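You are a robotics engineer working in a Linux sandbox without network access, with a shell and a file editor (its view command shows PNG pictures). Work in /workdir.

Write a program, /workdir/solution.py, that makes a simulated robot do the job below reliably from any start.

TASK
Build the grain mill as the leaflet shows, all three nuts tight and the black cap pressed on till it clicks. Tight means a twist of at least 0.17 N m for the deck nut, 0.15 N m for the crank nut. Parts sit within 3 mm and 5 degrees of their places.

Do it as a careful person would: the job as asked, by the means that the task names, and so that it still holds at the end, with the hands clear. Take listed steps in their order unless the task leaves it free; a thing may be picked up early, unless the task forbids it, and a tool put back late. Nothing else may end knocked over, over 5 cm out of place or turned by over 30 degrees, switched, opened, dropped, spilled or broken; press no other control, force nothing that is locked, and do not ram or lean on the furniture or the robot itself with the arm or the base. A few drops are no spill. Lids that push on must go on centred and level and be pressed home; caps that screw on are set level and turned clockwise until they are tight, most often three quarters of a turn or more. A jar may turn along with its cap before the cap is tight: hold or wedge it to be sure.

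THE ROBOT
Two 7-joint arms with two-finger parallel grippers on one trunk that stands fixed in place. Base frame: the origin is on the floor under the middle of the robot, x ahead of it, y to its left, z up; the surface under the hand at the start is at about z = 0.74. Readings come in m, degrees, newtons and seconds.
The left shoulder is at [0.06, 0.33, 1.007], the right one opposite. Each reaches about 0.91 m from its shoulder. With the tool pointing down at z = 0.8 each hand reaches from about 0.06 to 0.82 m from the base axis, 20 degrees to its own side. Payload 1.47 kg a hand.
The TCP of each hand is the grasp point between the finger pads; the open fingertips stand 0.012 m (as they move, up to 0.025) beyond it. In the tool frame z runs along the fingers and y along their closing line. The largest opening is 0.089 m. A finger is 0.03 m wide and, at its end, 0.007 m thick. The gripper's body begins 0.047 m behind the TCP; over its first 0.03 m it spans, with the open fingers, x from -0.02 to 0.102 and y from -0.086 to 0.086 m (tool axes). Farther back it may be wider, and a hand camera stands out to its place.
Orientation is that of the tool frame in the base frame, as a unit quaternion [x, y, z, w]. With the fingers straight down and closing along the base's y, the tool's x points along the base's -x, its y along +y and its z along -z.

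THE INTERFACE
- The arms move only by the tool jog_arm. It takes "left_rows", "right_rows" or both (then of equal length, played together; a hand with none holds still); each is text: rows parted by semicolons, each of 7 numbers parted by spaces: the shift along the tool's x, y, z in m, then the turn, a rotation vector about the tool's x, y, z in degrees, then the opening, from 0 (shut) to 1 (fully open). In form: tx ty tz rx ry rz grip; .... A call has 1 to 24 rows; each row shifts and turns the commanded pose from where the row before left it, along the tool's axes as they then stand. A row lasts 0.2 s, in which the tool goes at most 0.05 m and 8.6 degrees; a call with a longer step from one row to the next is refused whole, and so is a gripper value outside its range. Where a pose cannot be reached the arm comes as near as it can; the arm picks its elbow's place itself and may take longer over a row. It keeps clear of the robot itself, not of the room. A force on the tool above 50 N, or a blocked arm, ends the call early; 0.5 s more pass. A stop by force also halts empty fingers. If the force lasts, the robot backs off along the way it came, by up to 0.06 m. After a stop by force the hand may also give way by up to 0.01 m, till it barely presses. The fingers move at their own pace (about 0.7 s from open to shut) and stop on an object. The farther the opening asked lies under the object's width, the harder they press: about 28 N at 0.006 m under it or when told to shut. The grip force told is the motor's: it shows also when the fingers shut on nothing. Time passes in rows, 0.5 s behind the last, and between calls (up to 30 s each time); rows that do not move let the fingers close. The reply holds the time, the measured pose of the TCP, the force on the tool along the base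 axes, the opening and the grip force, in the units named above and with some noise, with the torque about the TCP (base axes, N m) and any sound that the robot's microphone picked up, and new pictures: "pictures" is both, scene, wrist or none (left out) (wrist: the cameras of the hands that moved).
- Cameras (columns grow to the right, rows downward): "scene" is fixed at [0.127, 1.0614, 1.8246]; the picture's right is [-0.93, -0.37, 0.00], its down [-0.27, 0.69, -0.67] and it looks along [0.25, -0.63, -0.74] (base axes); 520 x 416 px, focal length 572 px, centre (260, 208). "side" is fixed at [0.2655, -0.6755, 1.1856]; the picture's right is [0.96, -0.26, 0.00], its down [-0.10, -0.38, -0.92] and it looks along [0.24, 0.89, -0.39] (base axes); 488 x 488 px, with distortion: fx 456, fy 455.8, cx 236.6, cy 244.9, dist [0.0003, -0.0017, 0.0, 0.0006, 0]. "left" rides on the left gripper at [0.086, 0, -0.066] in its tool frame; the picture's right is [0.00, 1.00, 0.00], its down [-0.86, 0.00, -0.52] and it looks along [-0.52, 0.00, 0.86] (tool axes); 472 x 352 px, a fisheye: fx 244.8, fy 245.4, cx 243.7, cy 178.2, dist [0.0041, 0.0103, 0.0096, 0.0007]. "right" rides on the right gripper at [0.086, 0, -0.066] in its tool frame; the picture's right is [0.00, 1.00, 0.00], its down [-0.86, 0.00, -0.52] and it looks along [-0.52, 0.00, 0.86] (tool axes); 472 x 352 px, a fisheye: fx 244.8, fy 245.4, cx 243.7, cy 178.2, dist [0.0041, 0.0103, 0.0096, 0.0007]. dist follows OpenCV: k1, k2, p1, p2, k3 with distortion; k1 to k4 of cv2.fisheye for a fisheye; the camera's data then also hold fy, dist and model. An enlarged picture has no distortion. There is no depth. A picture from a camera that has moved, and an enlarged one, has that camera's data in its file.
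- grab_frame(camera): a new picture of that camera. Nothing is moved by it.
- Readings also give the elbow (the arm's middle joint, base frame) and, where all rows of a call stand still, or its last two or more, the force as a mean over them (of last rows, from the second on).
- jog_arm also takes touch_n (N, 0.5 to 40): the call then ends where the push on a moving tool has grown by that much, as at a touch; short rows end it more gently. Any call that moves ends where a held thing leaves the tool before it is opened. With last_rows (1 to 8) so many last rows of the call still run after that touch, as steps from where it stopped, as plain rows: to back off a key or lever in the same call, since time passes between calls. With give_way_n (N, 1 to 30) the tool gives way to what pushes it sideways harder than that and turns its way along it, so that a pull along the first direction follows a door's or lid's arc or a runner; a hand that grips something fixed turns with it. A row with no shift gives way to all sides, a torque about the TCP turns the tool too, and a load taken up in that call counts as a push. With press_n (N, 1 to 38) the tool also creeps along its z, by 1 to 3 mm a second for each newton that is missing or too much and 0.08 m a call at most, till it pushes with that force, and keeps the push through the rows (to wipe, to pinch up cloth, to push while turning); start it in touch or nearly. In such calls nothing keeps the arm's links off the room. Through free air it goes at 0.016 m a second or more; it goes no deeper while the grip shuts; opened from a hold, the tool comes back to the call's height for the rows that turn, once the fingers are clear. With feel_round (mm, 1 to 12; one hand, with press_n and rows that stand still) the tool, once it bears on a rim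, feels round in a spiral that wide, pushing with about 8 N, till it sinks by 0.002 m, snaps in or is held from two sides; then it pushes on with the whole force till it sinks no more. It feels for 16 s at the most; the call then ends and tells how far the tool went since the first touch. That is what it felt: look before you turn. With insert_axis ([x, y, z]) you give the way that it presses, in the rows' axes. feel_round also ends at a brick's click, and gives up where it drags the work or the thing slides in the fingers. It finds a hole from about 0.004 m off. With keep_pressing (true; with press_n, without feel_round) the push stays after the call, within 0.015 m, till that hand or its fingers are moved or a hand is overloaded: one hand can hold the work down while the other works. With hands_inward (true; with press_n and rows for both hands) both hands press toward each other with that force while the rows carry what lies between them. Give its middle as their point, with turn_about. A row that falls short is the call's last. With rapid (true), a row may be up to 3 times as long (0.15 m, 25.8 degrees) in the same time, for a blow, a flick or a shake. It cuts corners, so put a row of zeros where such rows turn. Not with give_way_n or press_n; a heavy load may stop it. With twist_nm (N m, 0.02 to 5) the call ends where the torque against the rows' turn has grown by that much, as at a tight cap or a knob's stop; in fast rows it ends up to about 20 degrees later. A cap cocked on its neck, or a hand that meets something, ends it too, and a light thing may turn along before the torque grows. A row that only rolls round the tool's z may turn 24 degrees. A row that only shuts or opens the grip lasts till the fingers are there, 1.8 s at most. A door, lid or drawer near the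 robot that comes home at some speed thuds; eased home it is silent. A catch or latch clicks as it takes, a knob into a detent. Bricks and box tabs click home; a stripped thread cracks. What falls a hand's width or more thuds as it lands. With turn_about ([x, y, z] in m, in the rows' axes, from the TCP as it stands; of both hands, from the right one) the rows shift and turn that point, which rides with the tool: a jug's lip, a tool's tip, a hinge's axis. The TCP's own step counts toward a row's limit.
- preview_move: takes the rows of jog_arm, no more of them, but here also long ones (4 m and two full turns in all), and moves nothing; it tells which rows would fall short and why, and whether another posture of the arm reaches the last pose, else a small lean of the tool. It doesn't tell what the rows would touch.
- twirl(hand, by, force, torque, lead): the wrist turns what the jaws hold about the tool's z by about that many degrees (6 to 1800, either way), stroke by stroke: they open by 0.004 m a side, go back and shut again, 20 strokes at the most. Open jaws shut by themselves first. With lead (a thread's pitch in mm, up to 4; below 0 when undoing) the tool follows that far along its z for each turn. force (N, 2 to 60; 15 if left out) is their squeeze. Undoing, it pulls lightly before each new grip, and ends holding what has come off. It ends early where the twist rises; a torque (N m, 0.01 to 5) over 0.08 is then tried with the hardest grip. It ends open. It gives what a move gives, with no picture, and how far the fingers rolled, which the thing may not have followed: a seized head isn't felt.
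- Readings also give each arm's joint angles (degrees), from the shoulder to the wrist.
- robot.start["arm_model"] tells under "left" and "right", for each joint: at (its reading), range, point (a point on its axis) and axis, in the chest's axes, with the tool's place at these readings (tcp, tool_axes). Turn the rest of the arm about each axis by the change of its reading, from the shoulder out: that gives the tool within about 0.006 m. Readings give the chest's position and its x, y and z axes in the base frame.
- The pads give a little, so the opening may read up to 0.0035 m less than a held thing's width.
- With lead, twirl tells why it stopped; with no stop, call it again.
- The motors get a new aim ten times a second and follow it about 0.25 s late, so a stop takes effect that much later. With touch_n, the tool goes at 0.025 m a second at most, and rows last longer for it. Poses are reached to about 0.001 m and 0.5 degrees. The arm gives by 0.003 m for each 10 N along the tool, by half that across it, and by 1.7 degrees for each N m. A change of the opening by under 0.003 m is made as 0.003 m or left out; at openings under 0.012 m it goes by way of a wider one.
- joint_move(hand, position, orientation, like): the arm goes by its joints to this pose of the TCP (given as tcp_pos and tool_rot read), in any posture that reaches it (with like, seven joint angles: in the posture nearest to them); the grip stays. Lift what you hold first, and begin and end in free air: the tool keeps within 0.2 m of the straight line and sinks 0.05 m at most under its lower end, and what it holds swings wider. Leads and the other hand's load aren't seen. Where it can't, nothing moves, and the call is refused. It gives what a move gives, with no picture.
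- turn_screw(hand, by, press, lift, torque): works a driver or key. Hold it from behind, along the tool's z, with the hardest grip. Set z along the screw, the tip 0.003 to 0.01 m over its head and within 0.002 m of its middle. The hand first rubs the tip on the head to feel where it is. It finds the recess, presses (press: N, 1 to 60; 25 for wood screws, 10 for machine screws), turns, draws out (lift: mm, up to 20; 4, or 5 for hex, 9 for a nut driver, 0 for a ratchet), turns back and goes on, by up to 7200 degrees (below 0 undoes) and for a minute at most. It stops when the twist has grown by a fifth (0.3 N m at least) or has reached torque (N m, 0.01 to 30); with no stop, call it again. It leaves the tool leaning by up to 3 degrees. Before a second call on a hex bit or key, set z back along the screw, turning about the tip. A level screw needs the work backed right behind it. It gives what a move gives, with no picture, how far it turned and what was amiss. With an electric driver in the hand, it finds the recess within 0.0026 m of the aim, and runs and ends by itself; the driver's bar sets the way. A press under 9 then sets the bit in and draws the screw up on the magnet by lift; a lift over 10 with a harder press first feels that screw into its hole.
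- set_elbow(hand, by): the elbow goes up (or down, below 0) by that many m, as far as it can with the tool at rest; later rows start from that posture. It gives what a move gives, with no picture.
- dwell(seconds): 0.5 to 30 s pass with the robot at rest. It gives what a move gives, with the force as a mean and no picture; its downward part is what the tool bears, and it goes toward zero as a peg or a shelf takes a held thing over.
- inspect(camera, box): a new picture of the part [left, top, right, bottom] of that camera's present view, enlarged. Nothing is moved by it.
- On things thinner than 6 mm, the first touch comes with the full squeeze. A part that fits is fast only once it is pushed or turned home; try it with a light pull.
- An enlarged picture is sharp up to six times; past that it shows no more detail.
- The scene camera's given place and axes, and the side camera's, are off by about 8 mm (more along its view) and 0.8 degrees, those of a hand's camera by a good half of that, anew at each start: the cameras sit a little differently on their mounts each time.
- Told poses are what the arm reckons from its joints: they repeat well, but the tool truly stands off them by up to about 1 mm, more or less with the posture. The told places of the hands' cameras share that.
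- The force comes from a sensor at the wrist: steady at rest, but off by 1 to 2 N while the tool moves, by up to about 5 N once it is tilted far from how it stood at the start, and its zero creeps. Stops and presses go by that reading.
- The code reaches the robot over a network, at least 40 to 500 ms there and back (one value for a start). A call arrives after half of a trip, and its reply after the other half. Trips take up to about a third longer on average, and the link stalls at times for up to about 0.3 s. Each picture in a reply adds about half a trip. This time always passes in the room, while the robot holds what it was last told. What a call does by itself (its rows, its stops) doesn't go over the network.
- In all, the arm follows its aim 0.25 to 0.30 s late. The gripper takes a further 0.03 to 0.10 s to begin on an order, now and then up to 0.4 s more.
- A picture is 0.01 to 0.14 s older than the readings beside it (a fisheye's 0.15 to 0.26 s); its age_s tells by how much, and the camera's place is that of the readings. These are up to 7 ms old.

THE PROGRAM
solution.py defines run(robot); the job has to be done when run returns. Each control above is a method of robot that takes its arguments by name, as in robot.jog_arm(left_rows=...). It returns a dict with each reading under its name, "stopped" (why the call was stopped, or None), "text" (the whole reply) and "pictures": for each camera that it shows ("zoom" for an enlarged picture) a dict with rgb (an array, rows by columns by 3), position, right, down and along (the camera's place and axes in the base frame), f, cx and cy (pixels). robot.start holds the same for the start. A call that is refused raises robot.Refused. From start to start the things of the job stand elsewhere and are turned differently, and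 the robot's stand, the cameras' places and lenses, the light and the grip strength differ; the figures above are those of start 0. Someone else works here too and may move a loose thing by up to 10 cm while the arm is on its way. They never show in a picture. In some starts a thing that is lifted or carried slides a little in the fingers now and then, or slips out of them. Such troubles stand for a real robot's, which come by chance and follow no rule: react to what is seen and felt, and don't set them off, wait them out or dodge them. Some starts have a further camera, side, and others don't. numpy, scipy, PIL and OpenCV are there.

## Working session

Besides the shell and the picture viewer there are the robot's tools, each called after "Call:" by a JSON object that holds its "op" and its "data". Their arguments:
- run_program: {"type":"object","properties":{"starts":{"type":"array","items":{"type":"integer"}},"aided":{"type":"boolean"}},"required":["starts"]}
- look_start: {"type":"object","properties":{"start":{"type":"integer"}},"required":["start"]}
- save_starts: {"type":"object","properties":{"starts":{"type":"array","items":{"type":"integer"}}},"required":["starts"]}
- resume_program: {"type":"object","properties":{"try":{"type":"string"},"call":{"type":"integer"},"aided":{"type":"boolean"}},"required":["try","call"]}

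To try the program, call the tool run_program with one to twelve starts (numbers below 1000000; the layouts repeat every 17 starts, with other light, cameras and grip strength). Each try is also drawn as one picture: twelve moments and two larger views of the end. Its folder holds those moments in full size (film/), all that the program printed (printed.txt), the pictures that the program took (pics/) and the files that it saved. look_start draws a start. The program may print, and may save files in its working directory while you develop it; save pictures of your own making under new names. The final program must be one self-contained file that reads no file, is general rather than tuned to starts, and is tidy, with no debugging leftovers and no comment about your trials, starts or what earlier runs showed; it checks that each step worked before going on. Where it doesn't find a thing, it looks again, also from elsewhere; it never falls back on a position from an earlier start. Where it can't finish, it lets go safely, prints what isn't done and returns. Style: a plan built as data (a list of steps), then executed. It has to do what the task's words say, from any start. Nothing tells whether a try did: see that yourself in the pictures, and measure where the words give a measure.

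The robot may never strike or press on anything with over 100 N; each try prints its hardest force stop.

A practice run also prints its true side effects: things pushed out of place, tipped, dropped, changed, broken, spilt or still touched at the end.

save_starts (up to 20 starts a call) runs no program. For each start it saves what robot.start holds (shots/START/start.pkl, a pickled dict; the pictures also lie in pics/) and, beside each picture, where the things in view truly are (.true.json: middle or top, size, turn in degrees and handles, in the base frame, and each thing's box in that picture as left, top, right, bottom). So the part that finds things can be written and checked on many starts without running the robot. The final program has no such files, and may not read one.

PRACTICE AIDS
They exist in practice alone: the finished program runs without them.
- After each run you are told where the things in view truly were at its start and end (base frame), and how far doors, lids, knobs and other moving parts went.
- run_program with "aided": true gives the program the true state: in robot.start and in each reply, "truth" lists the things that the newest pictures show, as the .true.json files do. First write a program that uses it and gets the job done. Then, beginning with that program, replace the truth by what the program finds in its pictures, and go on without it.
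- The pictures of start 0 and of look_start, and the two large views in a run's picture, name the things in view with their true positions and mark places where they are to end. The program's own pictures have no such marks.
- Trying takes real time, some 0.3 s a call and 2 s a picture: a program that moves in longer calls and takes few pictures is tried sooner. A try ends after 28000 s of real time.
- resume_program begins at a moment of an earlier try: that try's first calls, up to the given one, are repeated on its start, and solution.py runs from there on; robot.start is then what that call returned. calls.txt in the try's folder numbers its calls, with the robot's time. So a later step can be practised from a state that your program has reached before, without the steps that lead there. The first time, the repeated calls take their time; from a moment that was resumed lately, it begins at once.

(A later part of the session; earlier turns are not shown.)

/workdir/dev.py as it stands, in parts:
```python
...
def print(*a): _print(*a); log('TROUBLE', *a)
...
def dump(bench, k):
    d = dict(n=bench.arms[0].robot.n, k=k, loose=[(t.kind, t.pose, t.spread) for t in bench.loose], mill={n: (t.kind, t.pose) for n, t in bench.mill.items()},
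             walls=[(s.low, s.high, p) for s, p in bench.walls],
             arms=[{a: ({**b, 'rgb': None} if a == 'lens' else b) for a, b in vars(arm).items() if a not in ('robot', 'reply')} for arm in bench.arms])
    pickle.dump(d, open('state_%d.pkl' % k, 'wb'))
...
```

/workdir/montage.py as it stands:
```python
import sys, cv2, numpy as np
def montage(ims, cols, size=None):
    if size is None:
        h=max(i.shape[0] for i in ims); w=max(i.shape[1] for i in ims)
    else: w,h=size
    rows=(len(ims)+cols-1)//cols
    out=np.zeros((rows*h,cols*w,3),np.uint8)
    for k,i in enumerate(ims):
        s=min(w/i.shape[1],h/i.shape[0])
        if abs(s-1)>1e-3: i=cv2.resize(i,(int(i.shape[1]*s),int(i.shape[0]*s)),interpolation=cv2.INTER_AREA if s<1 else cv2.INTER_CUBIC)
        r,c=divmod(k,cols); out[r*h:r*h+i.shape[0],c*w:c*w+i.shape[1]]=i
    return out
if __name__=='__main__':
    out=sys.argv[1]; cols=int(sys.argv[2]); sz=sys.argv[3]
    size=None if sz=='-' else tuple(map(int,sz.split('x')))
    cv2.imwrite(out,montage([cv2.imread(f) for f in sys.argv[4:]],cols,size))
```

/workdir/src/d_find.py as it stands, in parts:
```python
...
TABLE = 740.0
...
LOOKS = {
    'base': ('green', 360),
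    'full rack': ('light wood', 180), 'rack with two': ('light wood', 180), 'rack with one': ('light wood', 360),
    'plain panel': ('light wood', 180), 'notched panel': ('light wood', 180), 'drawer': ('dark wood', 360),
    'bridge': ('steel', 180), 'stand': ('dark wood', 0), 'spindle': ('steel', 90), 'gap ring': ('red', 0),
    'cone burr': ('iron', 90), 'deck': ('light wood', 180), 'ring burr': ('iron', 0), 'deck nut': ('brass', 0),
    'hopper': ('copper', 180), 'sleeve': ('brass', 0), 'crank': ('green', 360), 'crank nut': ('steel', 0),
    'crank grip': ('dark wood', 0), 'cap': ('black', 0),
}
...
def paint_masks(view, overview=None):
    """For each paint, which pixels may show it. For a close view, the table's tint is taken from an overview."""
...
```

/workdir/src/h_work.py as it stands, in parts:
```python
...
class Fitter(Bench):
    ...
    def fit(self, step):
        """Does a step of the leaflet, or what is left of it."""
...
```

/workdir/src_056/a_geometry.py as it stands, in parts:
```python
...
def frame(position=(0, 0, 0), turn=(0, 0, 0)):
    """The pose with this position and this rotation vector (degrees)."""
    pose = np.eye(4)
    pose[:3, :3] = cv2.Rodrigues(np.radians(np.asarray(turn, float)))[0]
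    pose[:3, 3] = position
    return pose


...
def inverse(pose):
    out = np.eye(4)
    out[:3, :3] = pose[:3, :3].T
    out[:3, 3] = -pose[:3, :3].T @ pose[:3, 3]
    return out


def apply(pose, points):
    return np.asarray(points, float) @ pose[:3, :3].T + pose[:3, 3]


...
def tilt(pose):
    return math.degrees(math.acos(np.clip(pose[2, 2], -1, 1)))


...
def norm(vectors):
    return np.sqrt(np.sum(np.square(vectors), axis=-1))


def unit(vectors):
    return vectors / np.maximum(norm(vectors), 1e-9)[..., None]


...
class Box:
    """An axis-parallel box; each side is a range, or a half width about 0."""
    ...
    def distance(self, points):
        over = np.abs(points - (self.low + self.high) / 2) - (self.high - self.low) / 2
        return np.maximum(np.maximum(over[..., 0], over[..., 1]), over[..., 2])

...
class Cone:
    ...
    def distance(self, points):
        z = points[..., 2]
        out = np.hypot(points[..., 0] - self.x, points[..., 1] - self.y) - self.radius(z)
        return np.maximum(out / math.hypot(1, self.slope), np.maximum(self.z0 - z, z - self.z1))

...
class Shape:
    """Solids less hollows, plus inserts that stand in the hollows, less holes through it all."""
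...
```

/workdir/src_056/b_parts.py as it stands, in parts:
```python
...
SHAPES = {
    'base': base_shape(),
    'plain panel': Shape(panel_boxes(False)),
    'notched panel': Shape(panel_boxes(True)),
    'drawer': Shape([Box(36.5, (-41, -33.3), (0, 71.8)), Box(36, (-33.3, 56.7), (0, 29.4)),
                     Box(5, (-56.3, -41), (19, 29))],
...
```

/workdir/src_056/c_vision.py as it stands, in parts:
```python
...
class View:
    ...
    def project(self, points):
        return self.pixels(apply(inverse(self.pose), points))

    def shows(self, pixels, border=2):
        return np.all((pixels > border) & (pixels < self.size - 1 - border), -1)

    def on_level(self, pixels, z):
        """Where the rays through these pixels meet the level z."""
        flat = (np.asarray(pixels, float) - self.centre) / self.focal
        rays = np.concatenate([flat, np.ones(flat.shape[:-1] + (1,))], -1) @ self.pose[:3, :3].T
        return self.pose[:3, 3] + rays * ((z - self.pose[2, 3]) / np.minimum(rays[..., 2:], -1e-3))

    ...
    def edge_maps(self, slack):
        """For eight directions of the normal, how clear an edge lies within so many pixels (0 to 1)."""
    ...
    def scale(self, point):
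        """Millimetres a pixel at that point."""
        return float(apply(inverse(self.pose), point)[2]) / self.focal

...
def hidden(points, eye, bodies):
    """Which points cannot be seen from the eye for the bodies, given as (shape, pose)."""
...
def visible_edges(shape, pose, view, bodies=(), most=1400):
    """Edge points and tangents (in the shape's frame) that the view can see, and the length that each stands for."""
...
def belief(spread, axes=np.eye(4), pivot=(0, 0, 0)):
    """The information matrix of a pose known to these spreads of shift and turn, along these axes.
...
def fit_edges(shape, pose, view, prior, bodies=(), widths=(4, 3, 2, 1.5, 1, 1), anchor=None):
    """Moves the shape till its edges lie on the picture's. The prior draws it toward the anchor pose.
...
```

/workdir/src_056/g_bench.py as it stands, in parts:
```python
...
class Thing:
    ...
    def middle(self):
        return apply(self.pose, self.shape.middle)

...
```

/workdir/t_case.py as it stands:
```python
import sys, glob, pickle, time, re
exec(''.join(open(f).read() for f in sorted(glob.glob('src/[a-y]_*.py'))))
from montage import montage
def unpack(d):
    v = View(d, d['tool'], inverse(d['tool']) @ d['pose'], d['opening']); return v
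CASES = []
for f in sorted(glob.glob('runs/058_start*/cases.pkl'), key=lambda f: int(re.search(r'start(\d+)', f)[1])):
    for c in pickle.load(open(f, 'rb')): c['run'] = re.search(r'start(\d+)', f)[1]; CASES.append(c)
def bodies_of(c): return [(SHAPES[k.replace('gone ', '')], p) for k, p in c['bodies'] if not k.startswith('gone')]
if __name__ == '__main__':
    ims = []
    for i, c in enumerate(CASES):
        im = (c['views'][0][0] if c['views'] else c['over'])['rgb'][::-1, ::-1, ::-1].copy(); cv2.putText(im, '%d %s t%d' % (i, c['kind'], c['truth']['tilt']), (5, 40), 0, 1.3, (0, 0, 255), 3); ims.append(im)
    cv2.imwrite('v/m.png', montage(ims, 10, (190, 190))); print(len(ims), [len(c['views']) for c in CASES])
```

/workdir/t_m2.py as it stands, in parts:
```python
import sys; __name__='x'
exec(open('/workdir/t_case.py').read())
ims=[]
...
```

View /workdir/v/m.png

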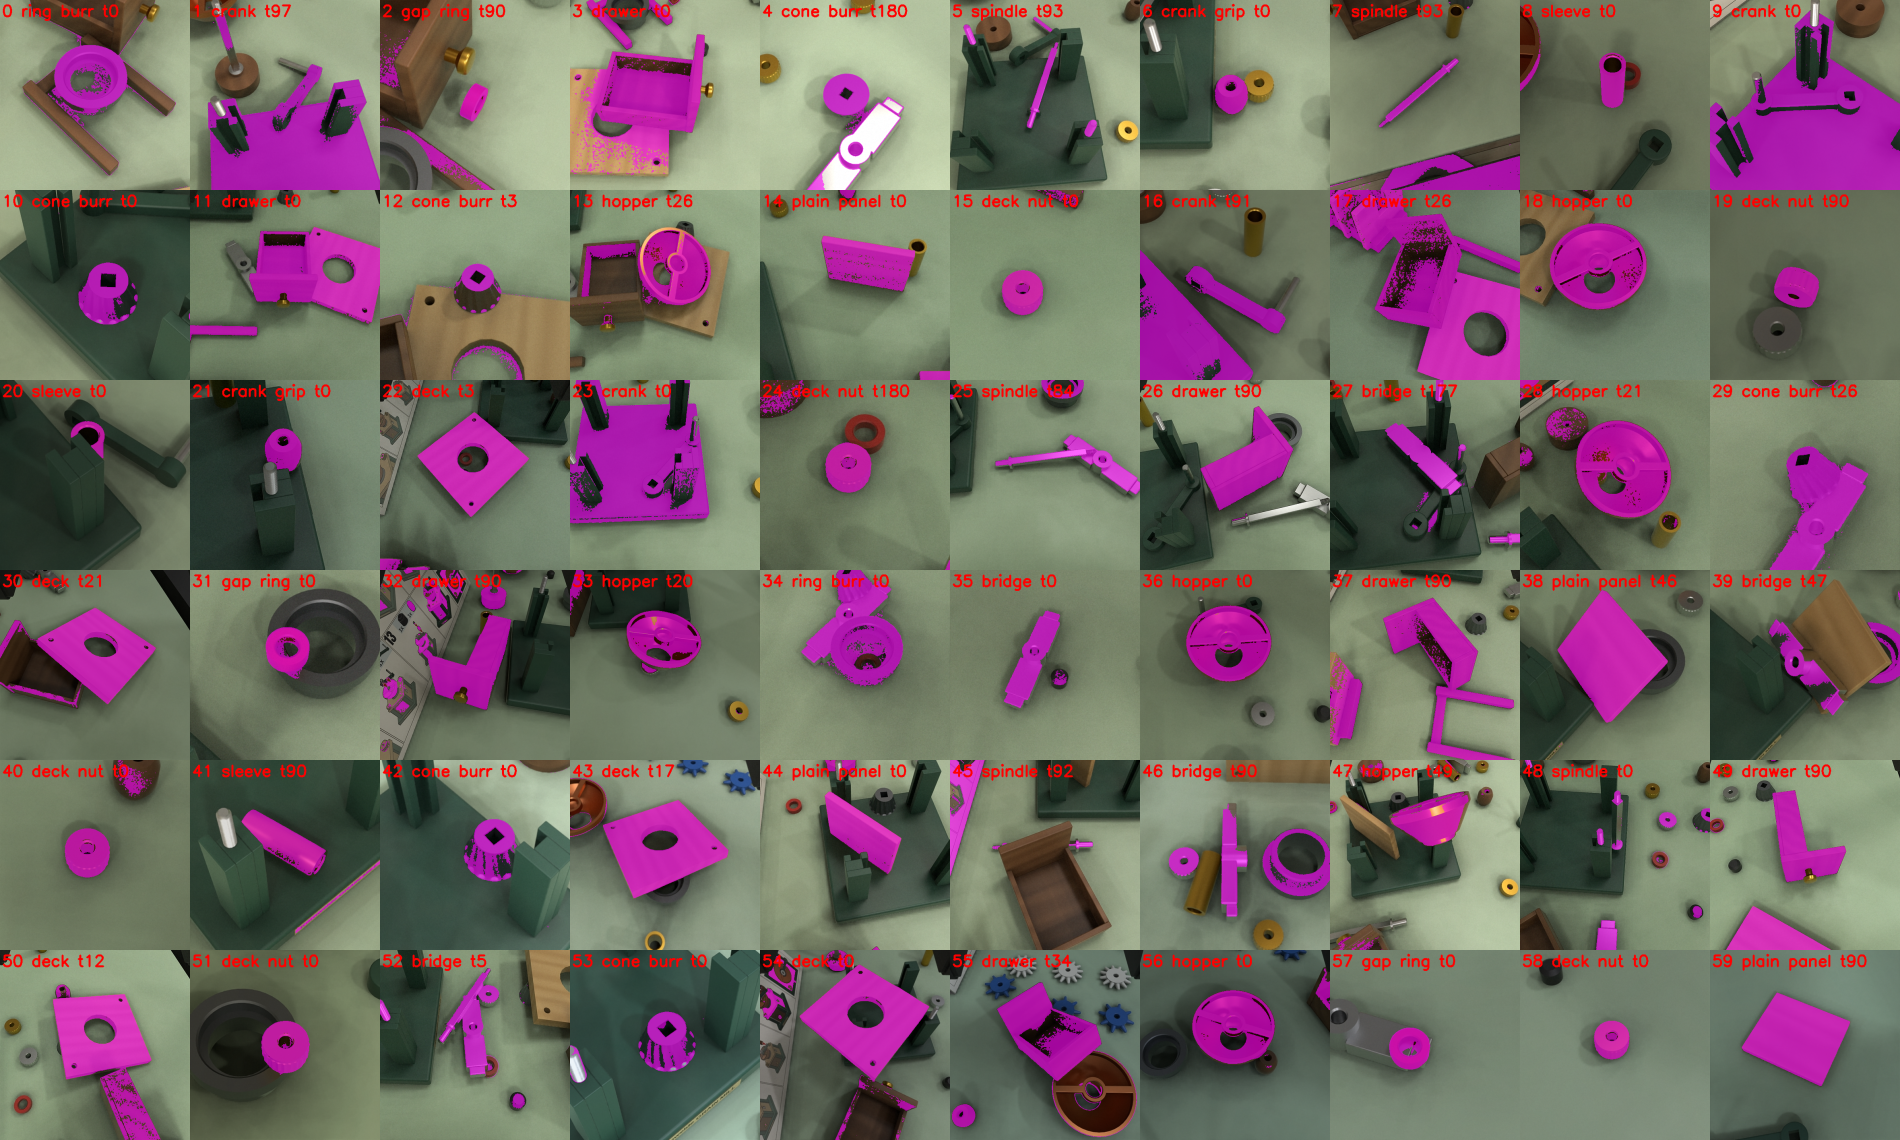

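```bash
cd /workdir && cat > t_free.py <<'EOF'
import sys; ARGS=sys.argv[1:]; __name__='x'
exec(open('/workdir/t_case.py').read())
from scipy.ndimage import gaussian_filter
TABLE_BODY = Shape([Box((250, 1100), 900, (TABLE - 50, TABLE))], pitch=500), np.eye(4)
if 'free.py' in ARGS: exec(open('free.py').read()); ARGS.remove('free.py')
def test(i):
    c=CASES[i]; views=[unpack(v[0]) for v in c['views']]; over=unpack(c['over']); t0=time.time(); kind=c['kind']; shape=SHAPES[kind]
    true=1000*np.array(c['truth']['centre']); rng=np.random.default_rng(i)
    point=(over.on_level(over.project(true),TABLE+25)+true)/2+rng.normal(0,4,3)
    bodies=bodies_of(c); masks=[paint_masks(v,over)[LOOKS[kind][0]] for v in views]
    found=fit_freely(shape,point,views,masks,bodies)
    pose,score=found[0]
    err=lambda p: norm(apply(p,shape.middle)-true)
    sym=kind in ('gap ring','deck nut','sleeve','crank grip','deck','plain panel')
    terr=lambda p: min(abs(tilt(p)-c['truth']['tilt']), abs(180-tilt(p)-c['truth']['tilt']) if sym else 999)
    ok=err(pose)<4 and terr(pose)<5
    rank=next((k for k,(p,s) in enumerate(found) if err(p)<4 and terr(p)<5),None)
    wrong=next((s for p,s in found if not(err(p)<8 and terr(p)<12)),0)
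    ims=[]
    for v in views:
        im=np.clip(255*(v.rgb[:,:,::-1]/255.)**.7,0,255).astype(np.uint8).copy(); pts,_,_=visible_edges(shape,pose,v,bodies,500)
        for p in v.project(apply(pose,pts)): cv2.circle(im,tuple(np.round(p).astype(int)),2,(0,255,255),-1)
        im=im[::-1,::-1].copy(); cv2.putText(im,'%d %.2f'%(i,score),(5,40),0,1.3,(0,0,255),3); ims.append(im)
    return i,ok,'%d %s err %.1f tilt %.0f/%d score %.2f wrong %.2f rank %s %.0fs'%(i,kind,err(pose),tilt(pose),c['truth']['tilt'],score,wrong,rank,time.time()-t0),ims,pose,score,wrong
import multiprocessing as mp
idx=[int(a) for a in ARGS] or range(len(CASES))
import __main__; __main__.test=test; test.__module__='__main__'
with mp.get_context('fork').Pool(2) as p: R=p.map(test,idx,1)
for r in R:
    if not r[1] or ARGS: print(r[2])
print(sum(r[1] for r in R),'of',len(R),'good scores',np.sort([round(r[5],2) for r in R if r[1]])[:12],'wrong',np.sort([round(r[6],2) for r in R])[-12:])
pickle.dump({r[0]:(r[1],r[4],r[5]) for r in R},open('/tmp/free%s.pkl'%('_some' if ARGS else ''),'wb'))
bad=[im for r in R if not r[1] for im in r[3]][:36]
if bad: cv2.imwrite('v/m.png',montage(bad,6,(280,280)))
EOF
cat > free.py <<'EOF'
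def paint_volume(point, reach, views, masks, bodies, cells=56):
    pitch = 2 * reach / cells
    corner = point - reach
    places = corner + pitch * (np.indices((cells,) * 3).reshape(3, -1).T + 0.5)
    painted = []
    for view, mask in zip(views, masks):
        pixels = view.project(places)
        x, y = np.clip(np.round(pixels).astype(int), 0, view.size - 1).T
        wide = cv2.dilate(mask.astype(np.uint8), np.ones((int(pitch / view.scale(point)) + 1,) * 2))
        painted.append(np.where(view.shows(pixels), wide[y, x], 0.5))
    for view, share in zip(views, painted):
        test = np.flatnonzero((share == 0) & (np.sum(painted, 0) >= 1))
        share[test[hidden(places[test], view.pose[:3, 3], bodies)]] = 0.6
    volume = np.mean(painted, 0) ** 2
    for shape, pose in bodies + [TABLE_BODY]:
        volume[shape.distance(apply(inverse(pose), places), 1) < -pitch] = -1
    volume[places[:, 2] < TABLE - pitch] = -1
    return places, volume, corner, pitch, cells

def fit_freely(shape, point, views, masks, bodies):
    rng = np.random.default_rng(0)
    places, volume, corner, pitch, cells = paint_volume(point, shape.radius + 35, views, masks, bodies)
    pick = rng.permutation(len(shape.crease_points))[:120]
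    points, tangents = shape.crease_points[pick] - shape.middle, shape.crease_tangents[pick]
    outward = shape.outward(shape.crease_points[pick])
    def rate(turns, middles, blur, count, edges):
        grid = gaussian_filter(volume.reshape((cells,) * 3), blur)
        R = turns.as_matrix().transpose(0, 2, 1).astype(np.float32)
        placed = points[:count] @ R + middles[:, None]
        index = np.clip((placed - corner) / pitch, 0, cells - 1).astype(int)
        score = grid[index[..., 0], index[..., 1], index[..., 2]].mean(1)
        if edges:
            for view in views:
                pixels = view.project(placed)
                along = view.project(placed + tangents[:count] @ R) - pixels
                direction = np.round(np.arctan2(along[..., 0], -along[..., 1]) / np.pi * 8).astype(int) % 8
                x, y = np.moveaxis(np.clip(np.round(pixels).astype(int), 0, view.size - 1), -1, 0)
                facing = np.sum((outward[:count] @ R) * unit(view.pose[:3, 3] - middles)[:, None], -1) > -0.3
                score += (view.edge_maps(edges)[direction, y, x] * facing).sum(1) / (facing.sum(1) + 1) * 2 / len(views)
        return score
    n = 30000
    turns = Rotation.random(n, rng)
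    weights = np.maximum(volume, 0) ** 4 + 1e-9
    middles = places[rng.choice(len(places), n, p=weights / weights.sum())] - turns.apply(points[rng.integers(len(points), size=n)]) * (shape.distance(shape.middle[None])[0] > 0)
    scores = rate(turns, middles, 1.5, 40, 0)
    for keep, spread, blur, edges in [(600, 20, 1.2, 0)] * 3 + [(400, 12, 0.8, 10)] * 3 + [(200, 6, 0.6, 6)] * 4 + [(100, 3, 0.6, 3)] * 5:
        best = np.argsort(-scores)[:keep]
        parents = np.repeat(best, 12)
        size = spread * np.tile(np.linspace(0, 1, 12), keep)[:, None]
        turns = Rotation.from_rotvec(size * rng.normal(size=(len(parents), 3)), degrees=True) * turns[parents]
        middles = middles[parents] + np.radians(size) * shape.radius * 0.5 * rng.normal(size=(len(parents), 3))
        scores = rate(turns, middles, blur, 60 if spread > 6 else 120, edges)
        best = np.arange(keep) * 12 + scores.reshape(keep, 12).argmax(1)
        turns, middles, scores = turns[best], middles[best], scores[best]
    poses = []
    for i in np.argsort(-scores):
        pose = frame(middles[i], turns[i].as_rotvec(degrees=True)) @ frame(-shape.middle)
        if all(np.median(shape.distance(apply(inverse(other) @ pose, points + shape.middle)) ** 2) > (0.02 * shape.radius) ** 2 for other in poses):
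            poses.append(pose)
    found = []
    for pose in poses[:12]:
        for widths in ((5, 4, 3), (2, 1.5, 1)):
            prior, fits = belief((5, 5, 5, 8, 8, 8)), []
            for view in views:
                fits.append(fit_edges(shape, pose, view, prior, bodies, widths))
                pose, prior = fits[-1].pose, prior + fits[-1].information
        support = np.average([fit_edges(shape, pose, view, prior, bodies, (1,)).support for view in views], weights=[fit.length + 1 for fit in fits])
        found.append((pose, support))
    return sorted(found, key=lambda entry: -entry[1])
EOF
export OMP_NUM_THREADS=1 OPENBLAS_NUM_THREADS=1; time python t_free.py free.py
```

```text
1 crank err 44.0 tilt 85/97 score 0.20 wrong 0.20 rank None 5s
2 gap ring err 44.7 tilt 54/90 score 0.22 wrong 0.22 rank None 3s
7 spindle err 127.6 tilt 57/93 score 0.24 wrong 0.24 rank None 3s
9 crank err 24.5 tilt 123/0 score 0.26 wrong 0.26 rank None 6s
16 crank err 81.7 tilt 108/91 score 0.19 wrong 0.19 rank None 5s
17 drawer err 0.7 tilt 117/26 score 0.41 wrong 0.41 rank None 4s
19 deck nut err 4.5 tilt 91/90 score 0.39 wrong 0.00 rank None 2s
23 crank err 17.0 tilt 96/0 score 0.22 wrong 0.22 rank None 6s
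46 bridge err 14.4 tilt 108/90 score 0.30 wrong 0.30 rank None 4s
48 spindle err 159.0 tilt 87/0 score 0.29 wrong 0.29 rank None 4s
56 hopper err 36.1 tilt 178/0 score 0.47 wrong 0.47 rank None 6s
49 of 60 good scores [0.43 0.47 0.49 0.51 0.52 0.54 0.55 0.55 0.56 0.57 0.58 0.58] wrong [0.37 0.37 0.38 0.38 0.38 0.39 0.4  0.41 0.42 0.43 0.47 0.48]
real	2m13.366s
user	4m15.344s
sys	0m6.155s
```

View /workdir/v/m.png

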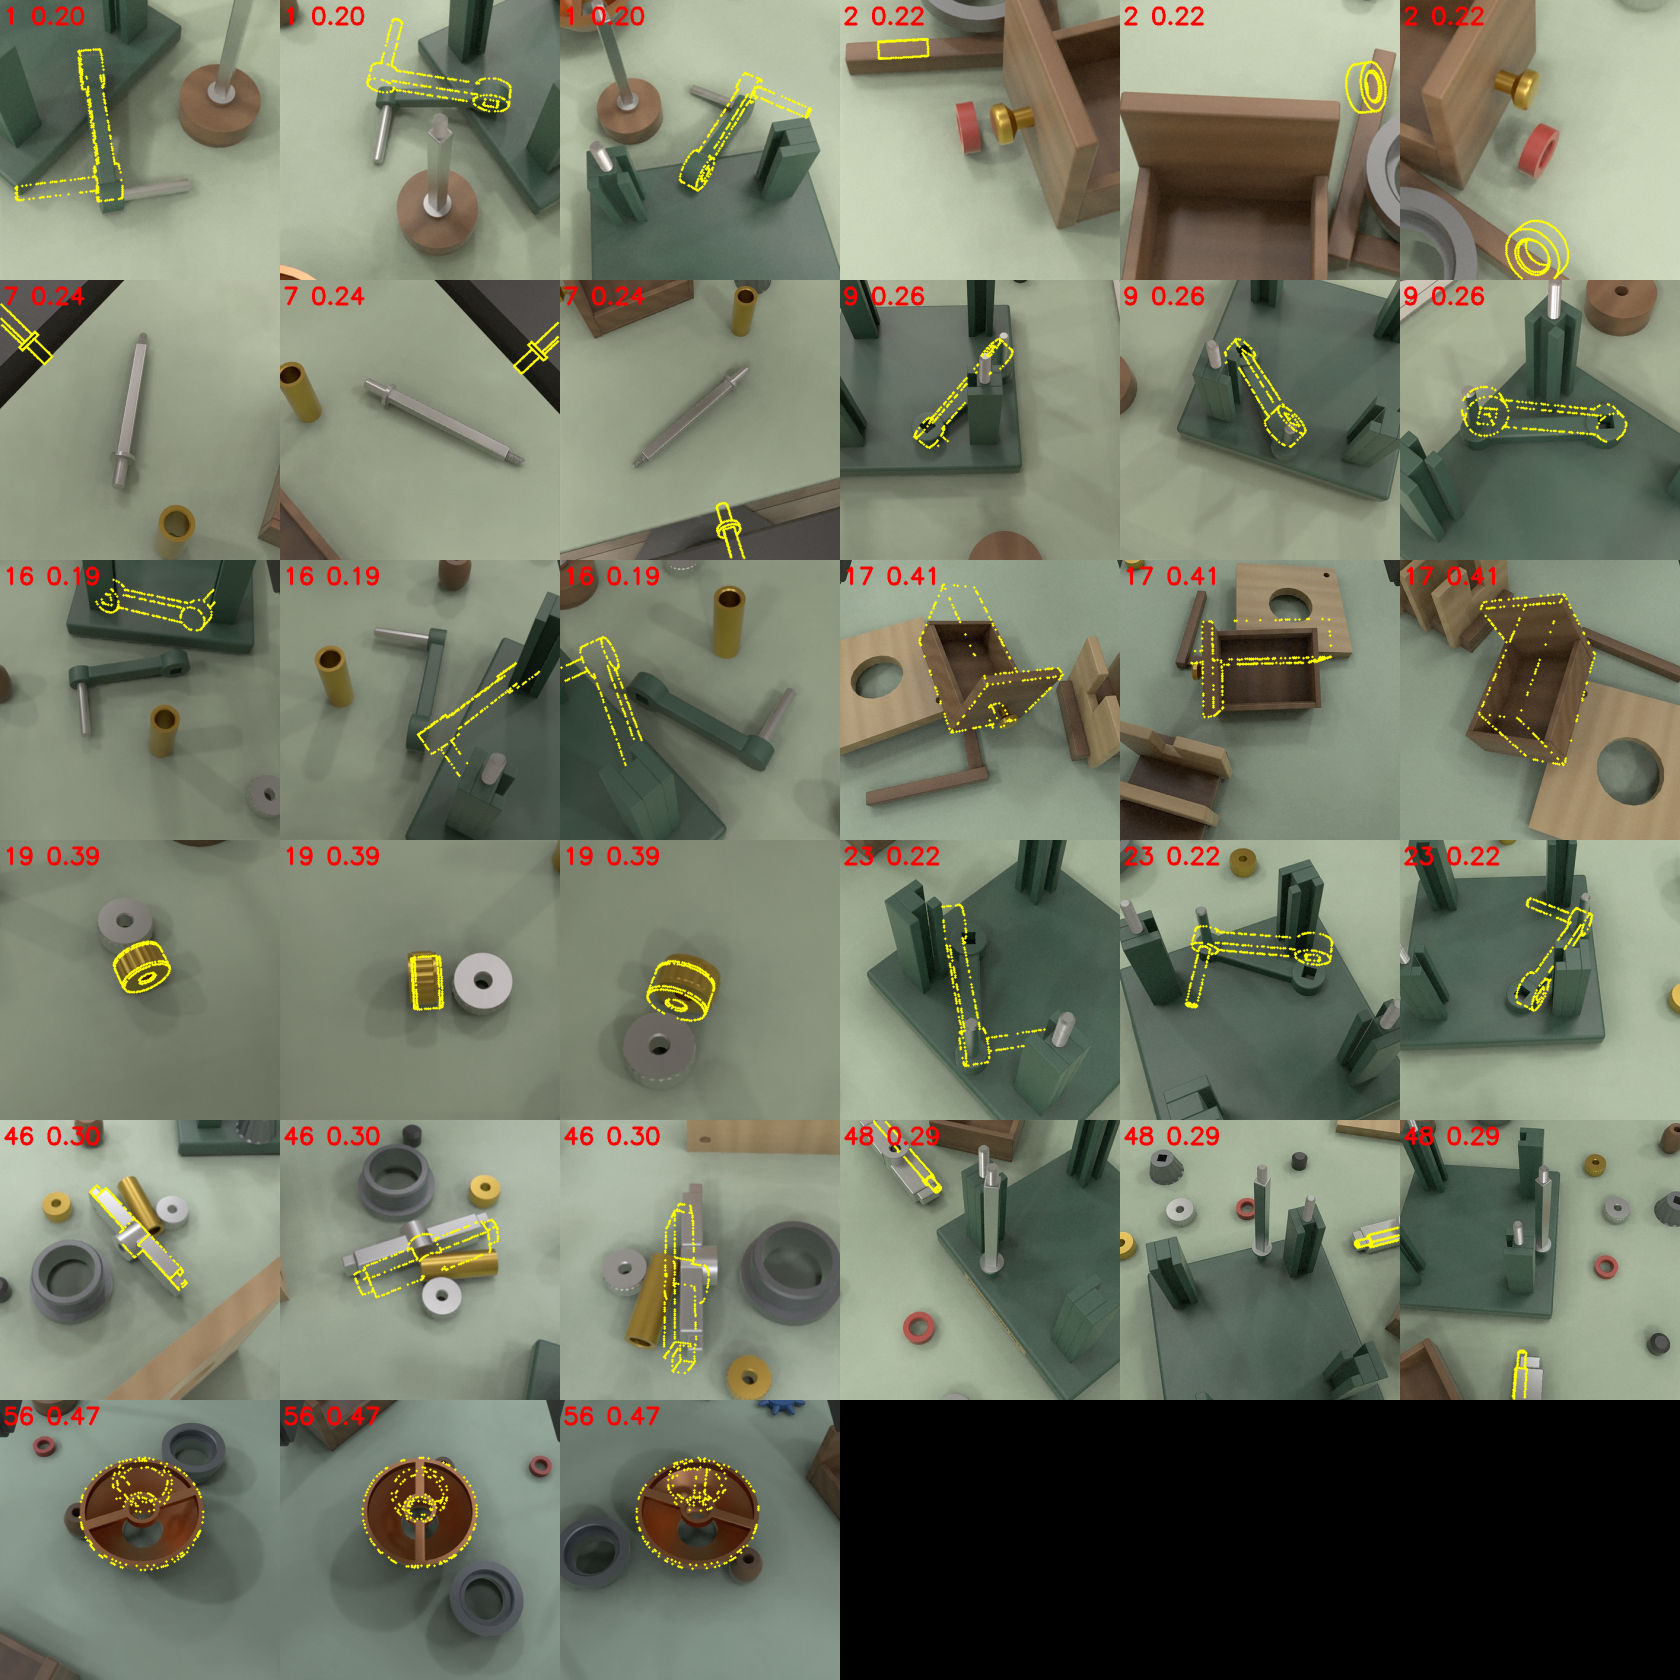

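```bash
cd /workdir && cat > free.py <<'EOF'
CELLS = 56
def paint_volume(places, pitch, views, masks, bodies):
    """For each place, how well the views agree that it shows the paint; below 0 where something else is."""
    painted = []
    for view, mask in zip(views, masks):
        pixels = view.project(places)
        x, y = np.clip(np.round(pixels).astype(int), 0, view.size - 1).T
        wide = cv2.dilate(mask.astype(np.uint8), np.ones((int(1.5 * pitch / view.scale(places.mean(0))) + 1,) * 2))
        painted.append(np.where(view.shows(pixels), wide[y, x], 0.3))
    for view, share in zip(views, painted):
        test = np.flatnonzero((share == 0) & (np.sum(painted, 0) >= 1))
        share[test[hidden(places[test], view.pose[:3, 3], bodies)]] = 0.8
    volume = np.mean(painted, 0) ** 2
    for shape, pose in bodies:
        volume[shape.distance(apply(inverse(pose), places), 1) < -pitch] = -1
    return np.where(places[:, 2] < TABLE - pitch, -1, volume)

def fit_freely(shape, point, views, masks, bodies):
    rng = np.random.default_rng(0)
    pitch = 2 * (shape.radius + 35) / CELLS
    corner = point - pitch * CELLS / 2
    places = corner + pitch * (np.indices((CELLS,) * 3).reshape(3, -1).T + 0.5)
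    volume = paint_volume(places, pitch, views, masks, bodies)
    pick = rng.permutation(len(shape.crease_points))[:120]
    points, tangents = shape.crease_points[pick] - shape.middle, shape.crease_tangents[pick]
    outward = shape.outward(shape.crease_points[pick])
    cube = volume.reshape((CELLS,) * 3)
    def rate(turns, middles, blur, count, slack):
        grid = gaussian_filter(cube, blur) - 0.5 * np.maximum(gaussian_filter(cube, 4), 0)
        R = turns.as_matrix().transpose(0, 2, 1)
        placed = points[:count] @ R + middles[:, None]
        index = np.clip((placed - corner) / pitch, 0, CELLS - 1).astype(int)
        score = grid[index[..., 0], index[..., 1], index[..., 2]].mean(1) - np.maximum(norm(middles - point) - 30, 0) / 50
        for view in views:
            pixels = view.project(placed)
            along = view.project(placed + tangents[:count] @ R) - pixels
            direction = np.round(np.arctan2(along[..., 0], -along[..., 1]) / np.pi * 8).astype(int) % 8
            x, y = np.moveaxis(np.clip(np.round(pixels).astype(int), 0, view.size - 1), -1, 0)
            facing = np.sum((outward[:count] @ R) * unit(view.pose[:3, 3] - middles)[:, None], -1) > -0.3
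            score += (view.edge_maps(slack)[direction, y, x] * facing).sum(1) / (facing.sum(1) + 1) * 2 / len(views)
        return score
    n = 40000
    turns = Rotation.random(n, rng)
    weights = np.maximum(volume, 0) ** 4 * np.exp(-(norm(places - point) / 30) ** 2) + 1e-12
    middles = places[rng.choice(len(places), n, p=weights / weights.sum())] + rng.normal(size=(n, 3)) * max(shape.distance(shape.middle[None], 30)[0], 0)
    scores = rate(turns, middles, 1.2, 40, 10)
    def climb(turns, middles, scores, rounds):
        for keep, spread, blur, edges in rounds:
            best = np.argsort(-scores)[:keep]; keep = len(best)
            parents = np.repeat(best, 12)
            size = spread * np.tile(np.linspace(0, 1, 12), keep)[:, None]
            turns = Rotation.from_rotvec(size * rng.normal(size=(len(parents), 3)), degrees=True) * turns[parents]
            middles = middles[parents] + np.radians(size) * shape.radius * 0.5 * rng.normal(size=(len(parents), 3))
            scores = rate(turns, middles, blur, 60 if spread > 6 else 120, edges)
            best = np.arange(keep) * 12 + scores.reshape(keep, 12).argmax(1)
            turns, middles, scores = turns[best], middles[best], scores[best]
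        return turns, middles, scores
    turns, middles, scores = climb(turns, middles, scores, [(800, 18, 1.0, 10)] * 3 + [(400, 10, 0.8, 8)] * 4 + [(200, 6, 0.6, 5)] * 4)
    top = np.argsort(-scores)[:4]; group = Rotation.create_group('O')
    turns = Rotation.concatenate([turns] + [turns[int(i)] * group for i in top for _ in range(2)])
    middles = np.vstack([middles, np.repeat(middles[top], 48, 0)])
    scores = np.concatenate([scores, np.full(192, 9)])
    turns, middles, scores = climb(turns, middles, scores, [(400, 10, 0.8, 8)] * 4 + [(200, 6, 0.6, 5)] * 3 + [(100, 3, 0.6, 3)] * 5)
    poses = []
    for i in np.argsort(-scores):
        pose = frame(middles[i], turns[int(i)].as_rotvec(degrees=True)) @ frame(-shape.middle)
        if all(np.mean(np.abs(shape.distance(apply(inverse(other) @ pose, points + shape.middle)))) > 0.02 * shape.radius for other in poses):
            poses.append(pose)
    found = []
    for pose in poses[:16]:
        for widths in ((5, 4, 3), (2, 1.5, 1)):
            prior, fits = belief((5, 5, 5, 8, 8, 8)), []
            for view in views:
                fits.append(fit_edges(shape, pose, view, prior, bodies, widths))
                pose, prior = fits[-1].pose, prior + fits[-1].information
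        support = np.average([fit_edges(shape, pose, view, prior, bodies, (1,)).support for view in views], weights=[fit.length + 1 for fit in fits])
        found.append((pose, support))
    return sorted(found, key=lambda entry: -entry[1])
EOF
export OMP_NUM_THREADS=1 OPENBLAS_NUM_THREADS=1; time python t_free.py free.py
```

```text
19 deck nut err 4.6 tilt 91/90 score 0.39 wrong 0.00 rank None 4s
59 of 60 good scores [0.4  0.44 0.46 0.48 0.49 0.52 0.52 0.53 0.54 0.55 0.55 0.56] wrong [0.34 0.34 0.36 0.37 0.38 0.39 0.39 0.43 0.44 0.45 0.46 0.58]
real	2m58.206s
user	5m37.194s
sys	0m10.494s
```

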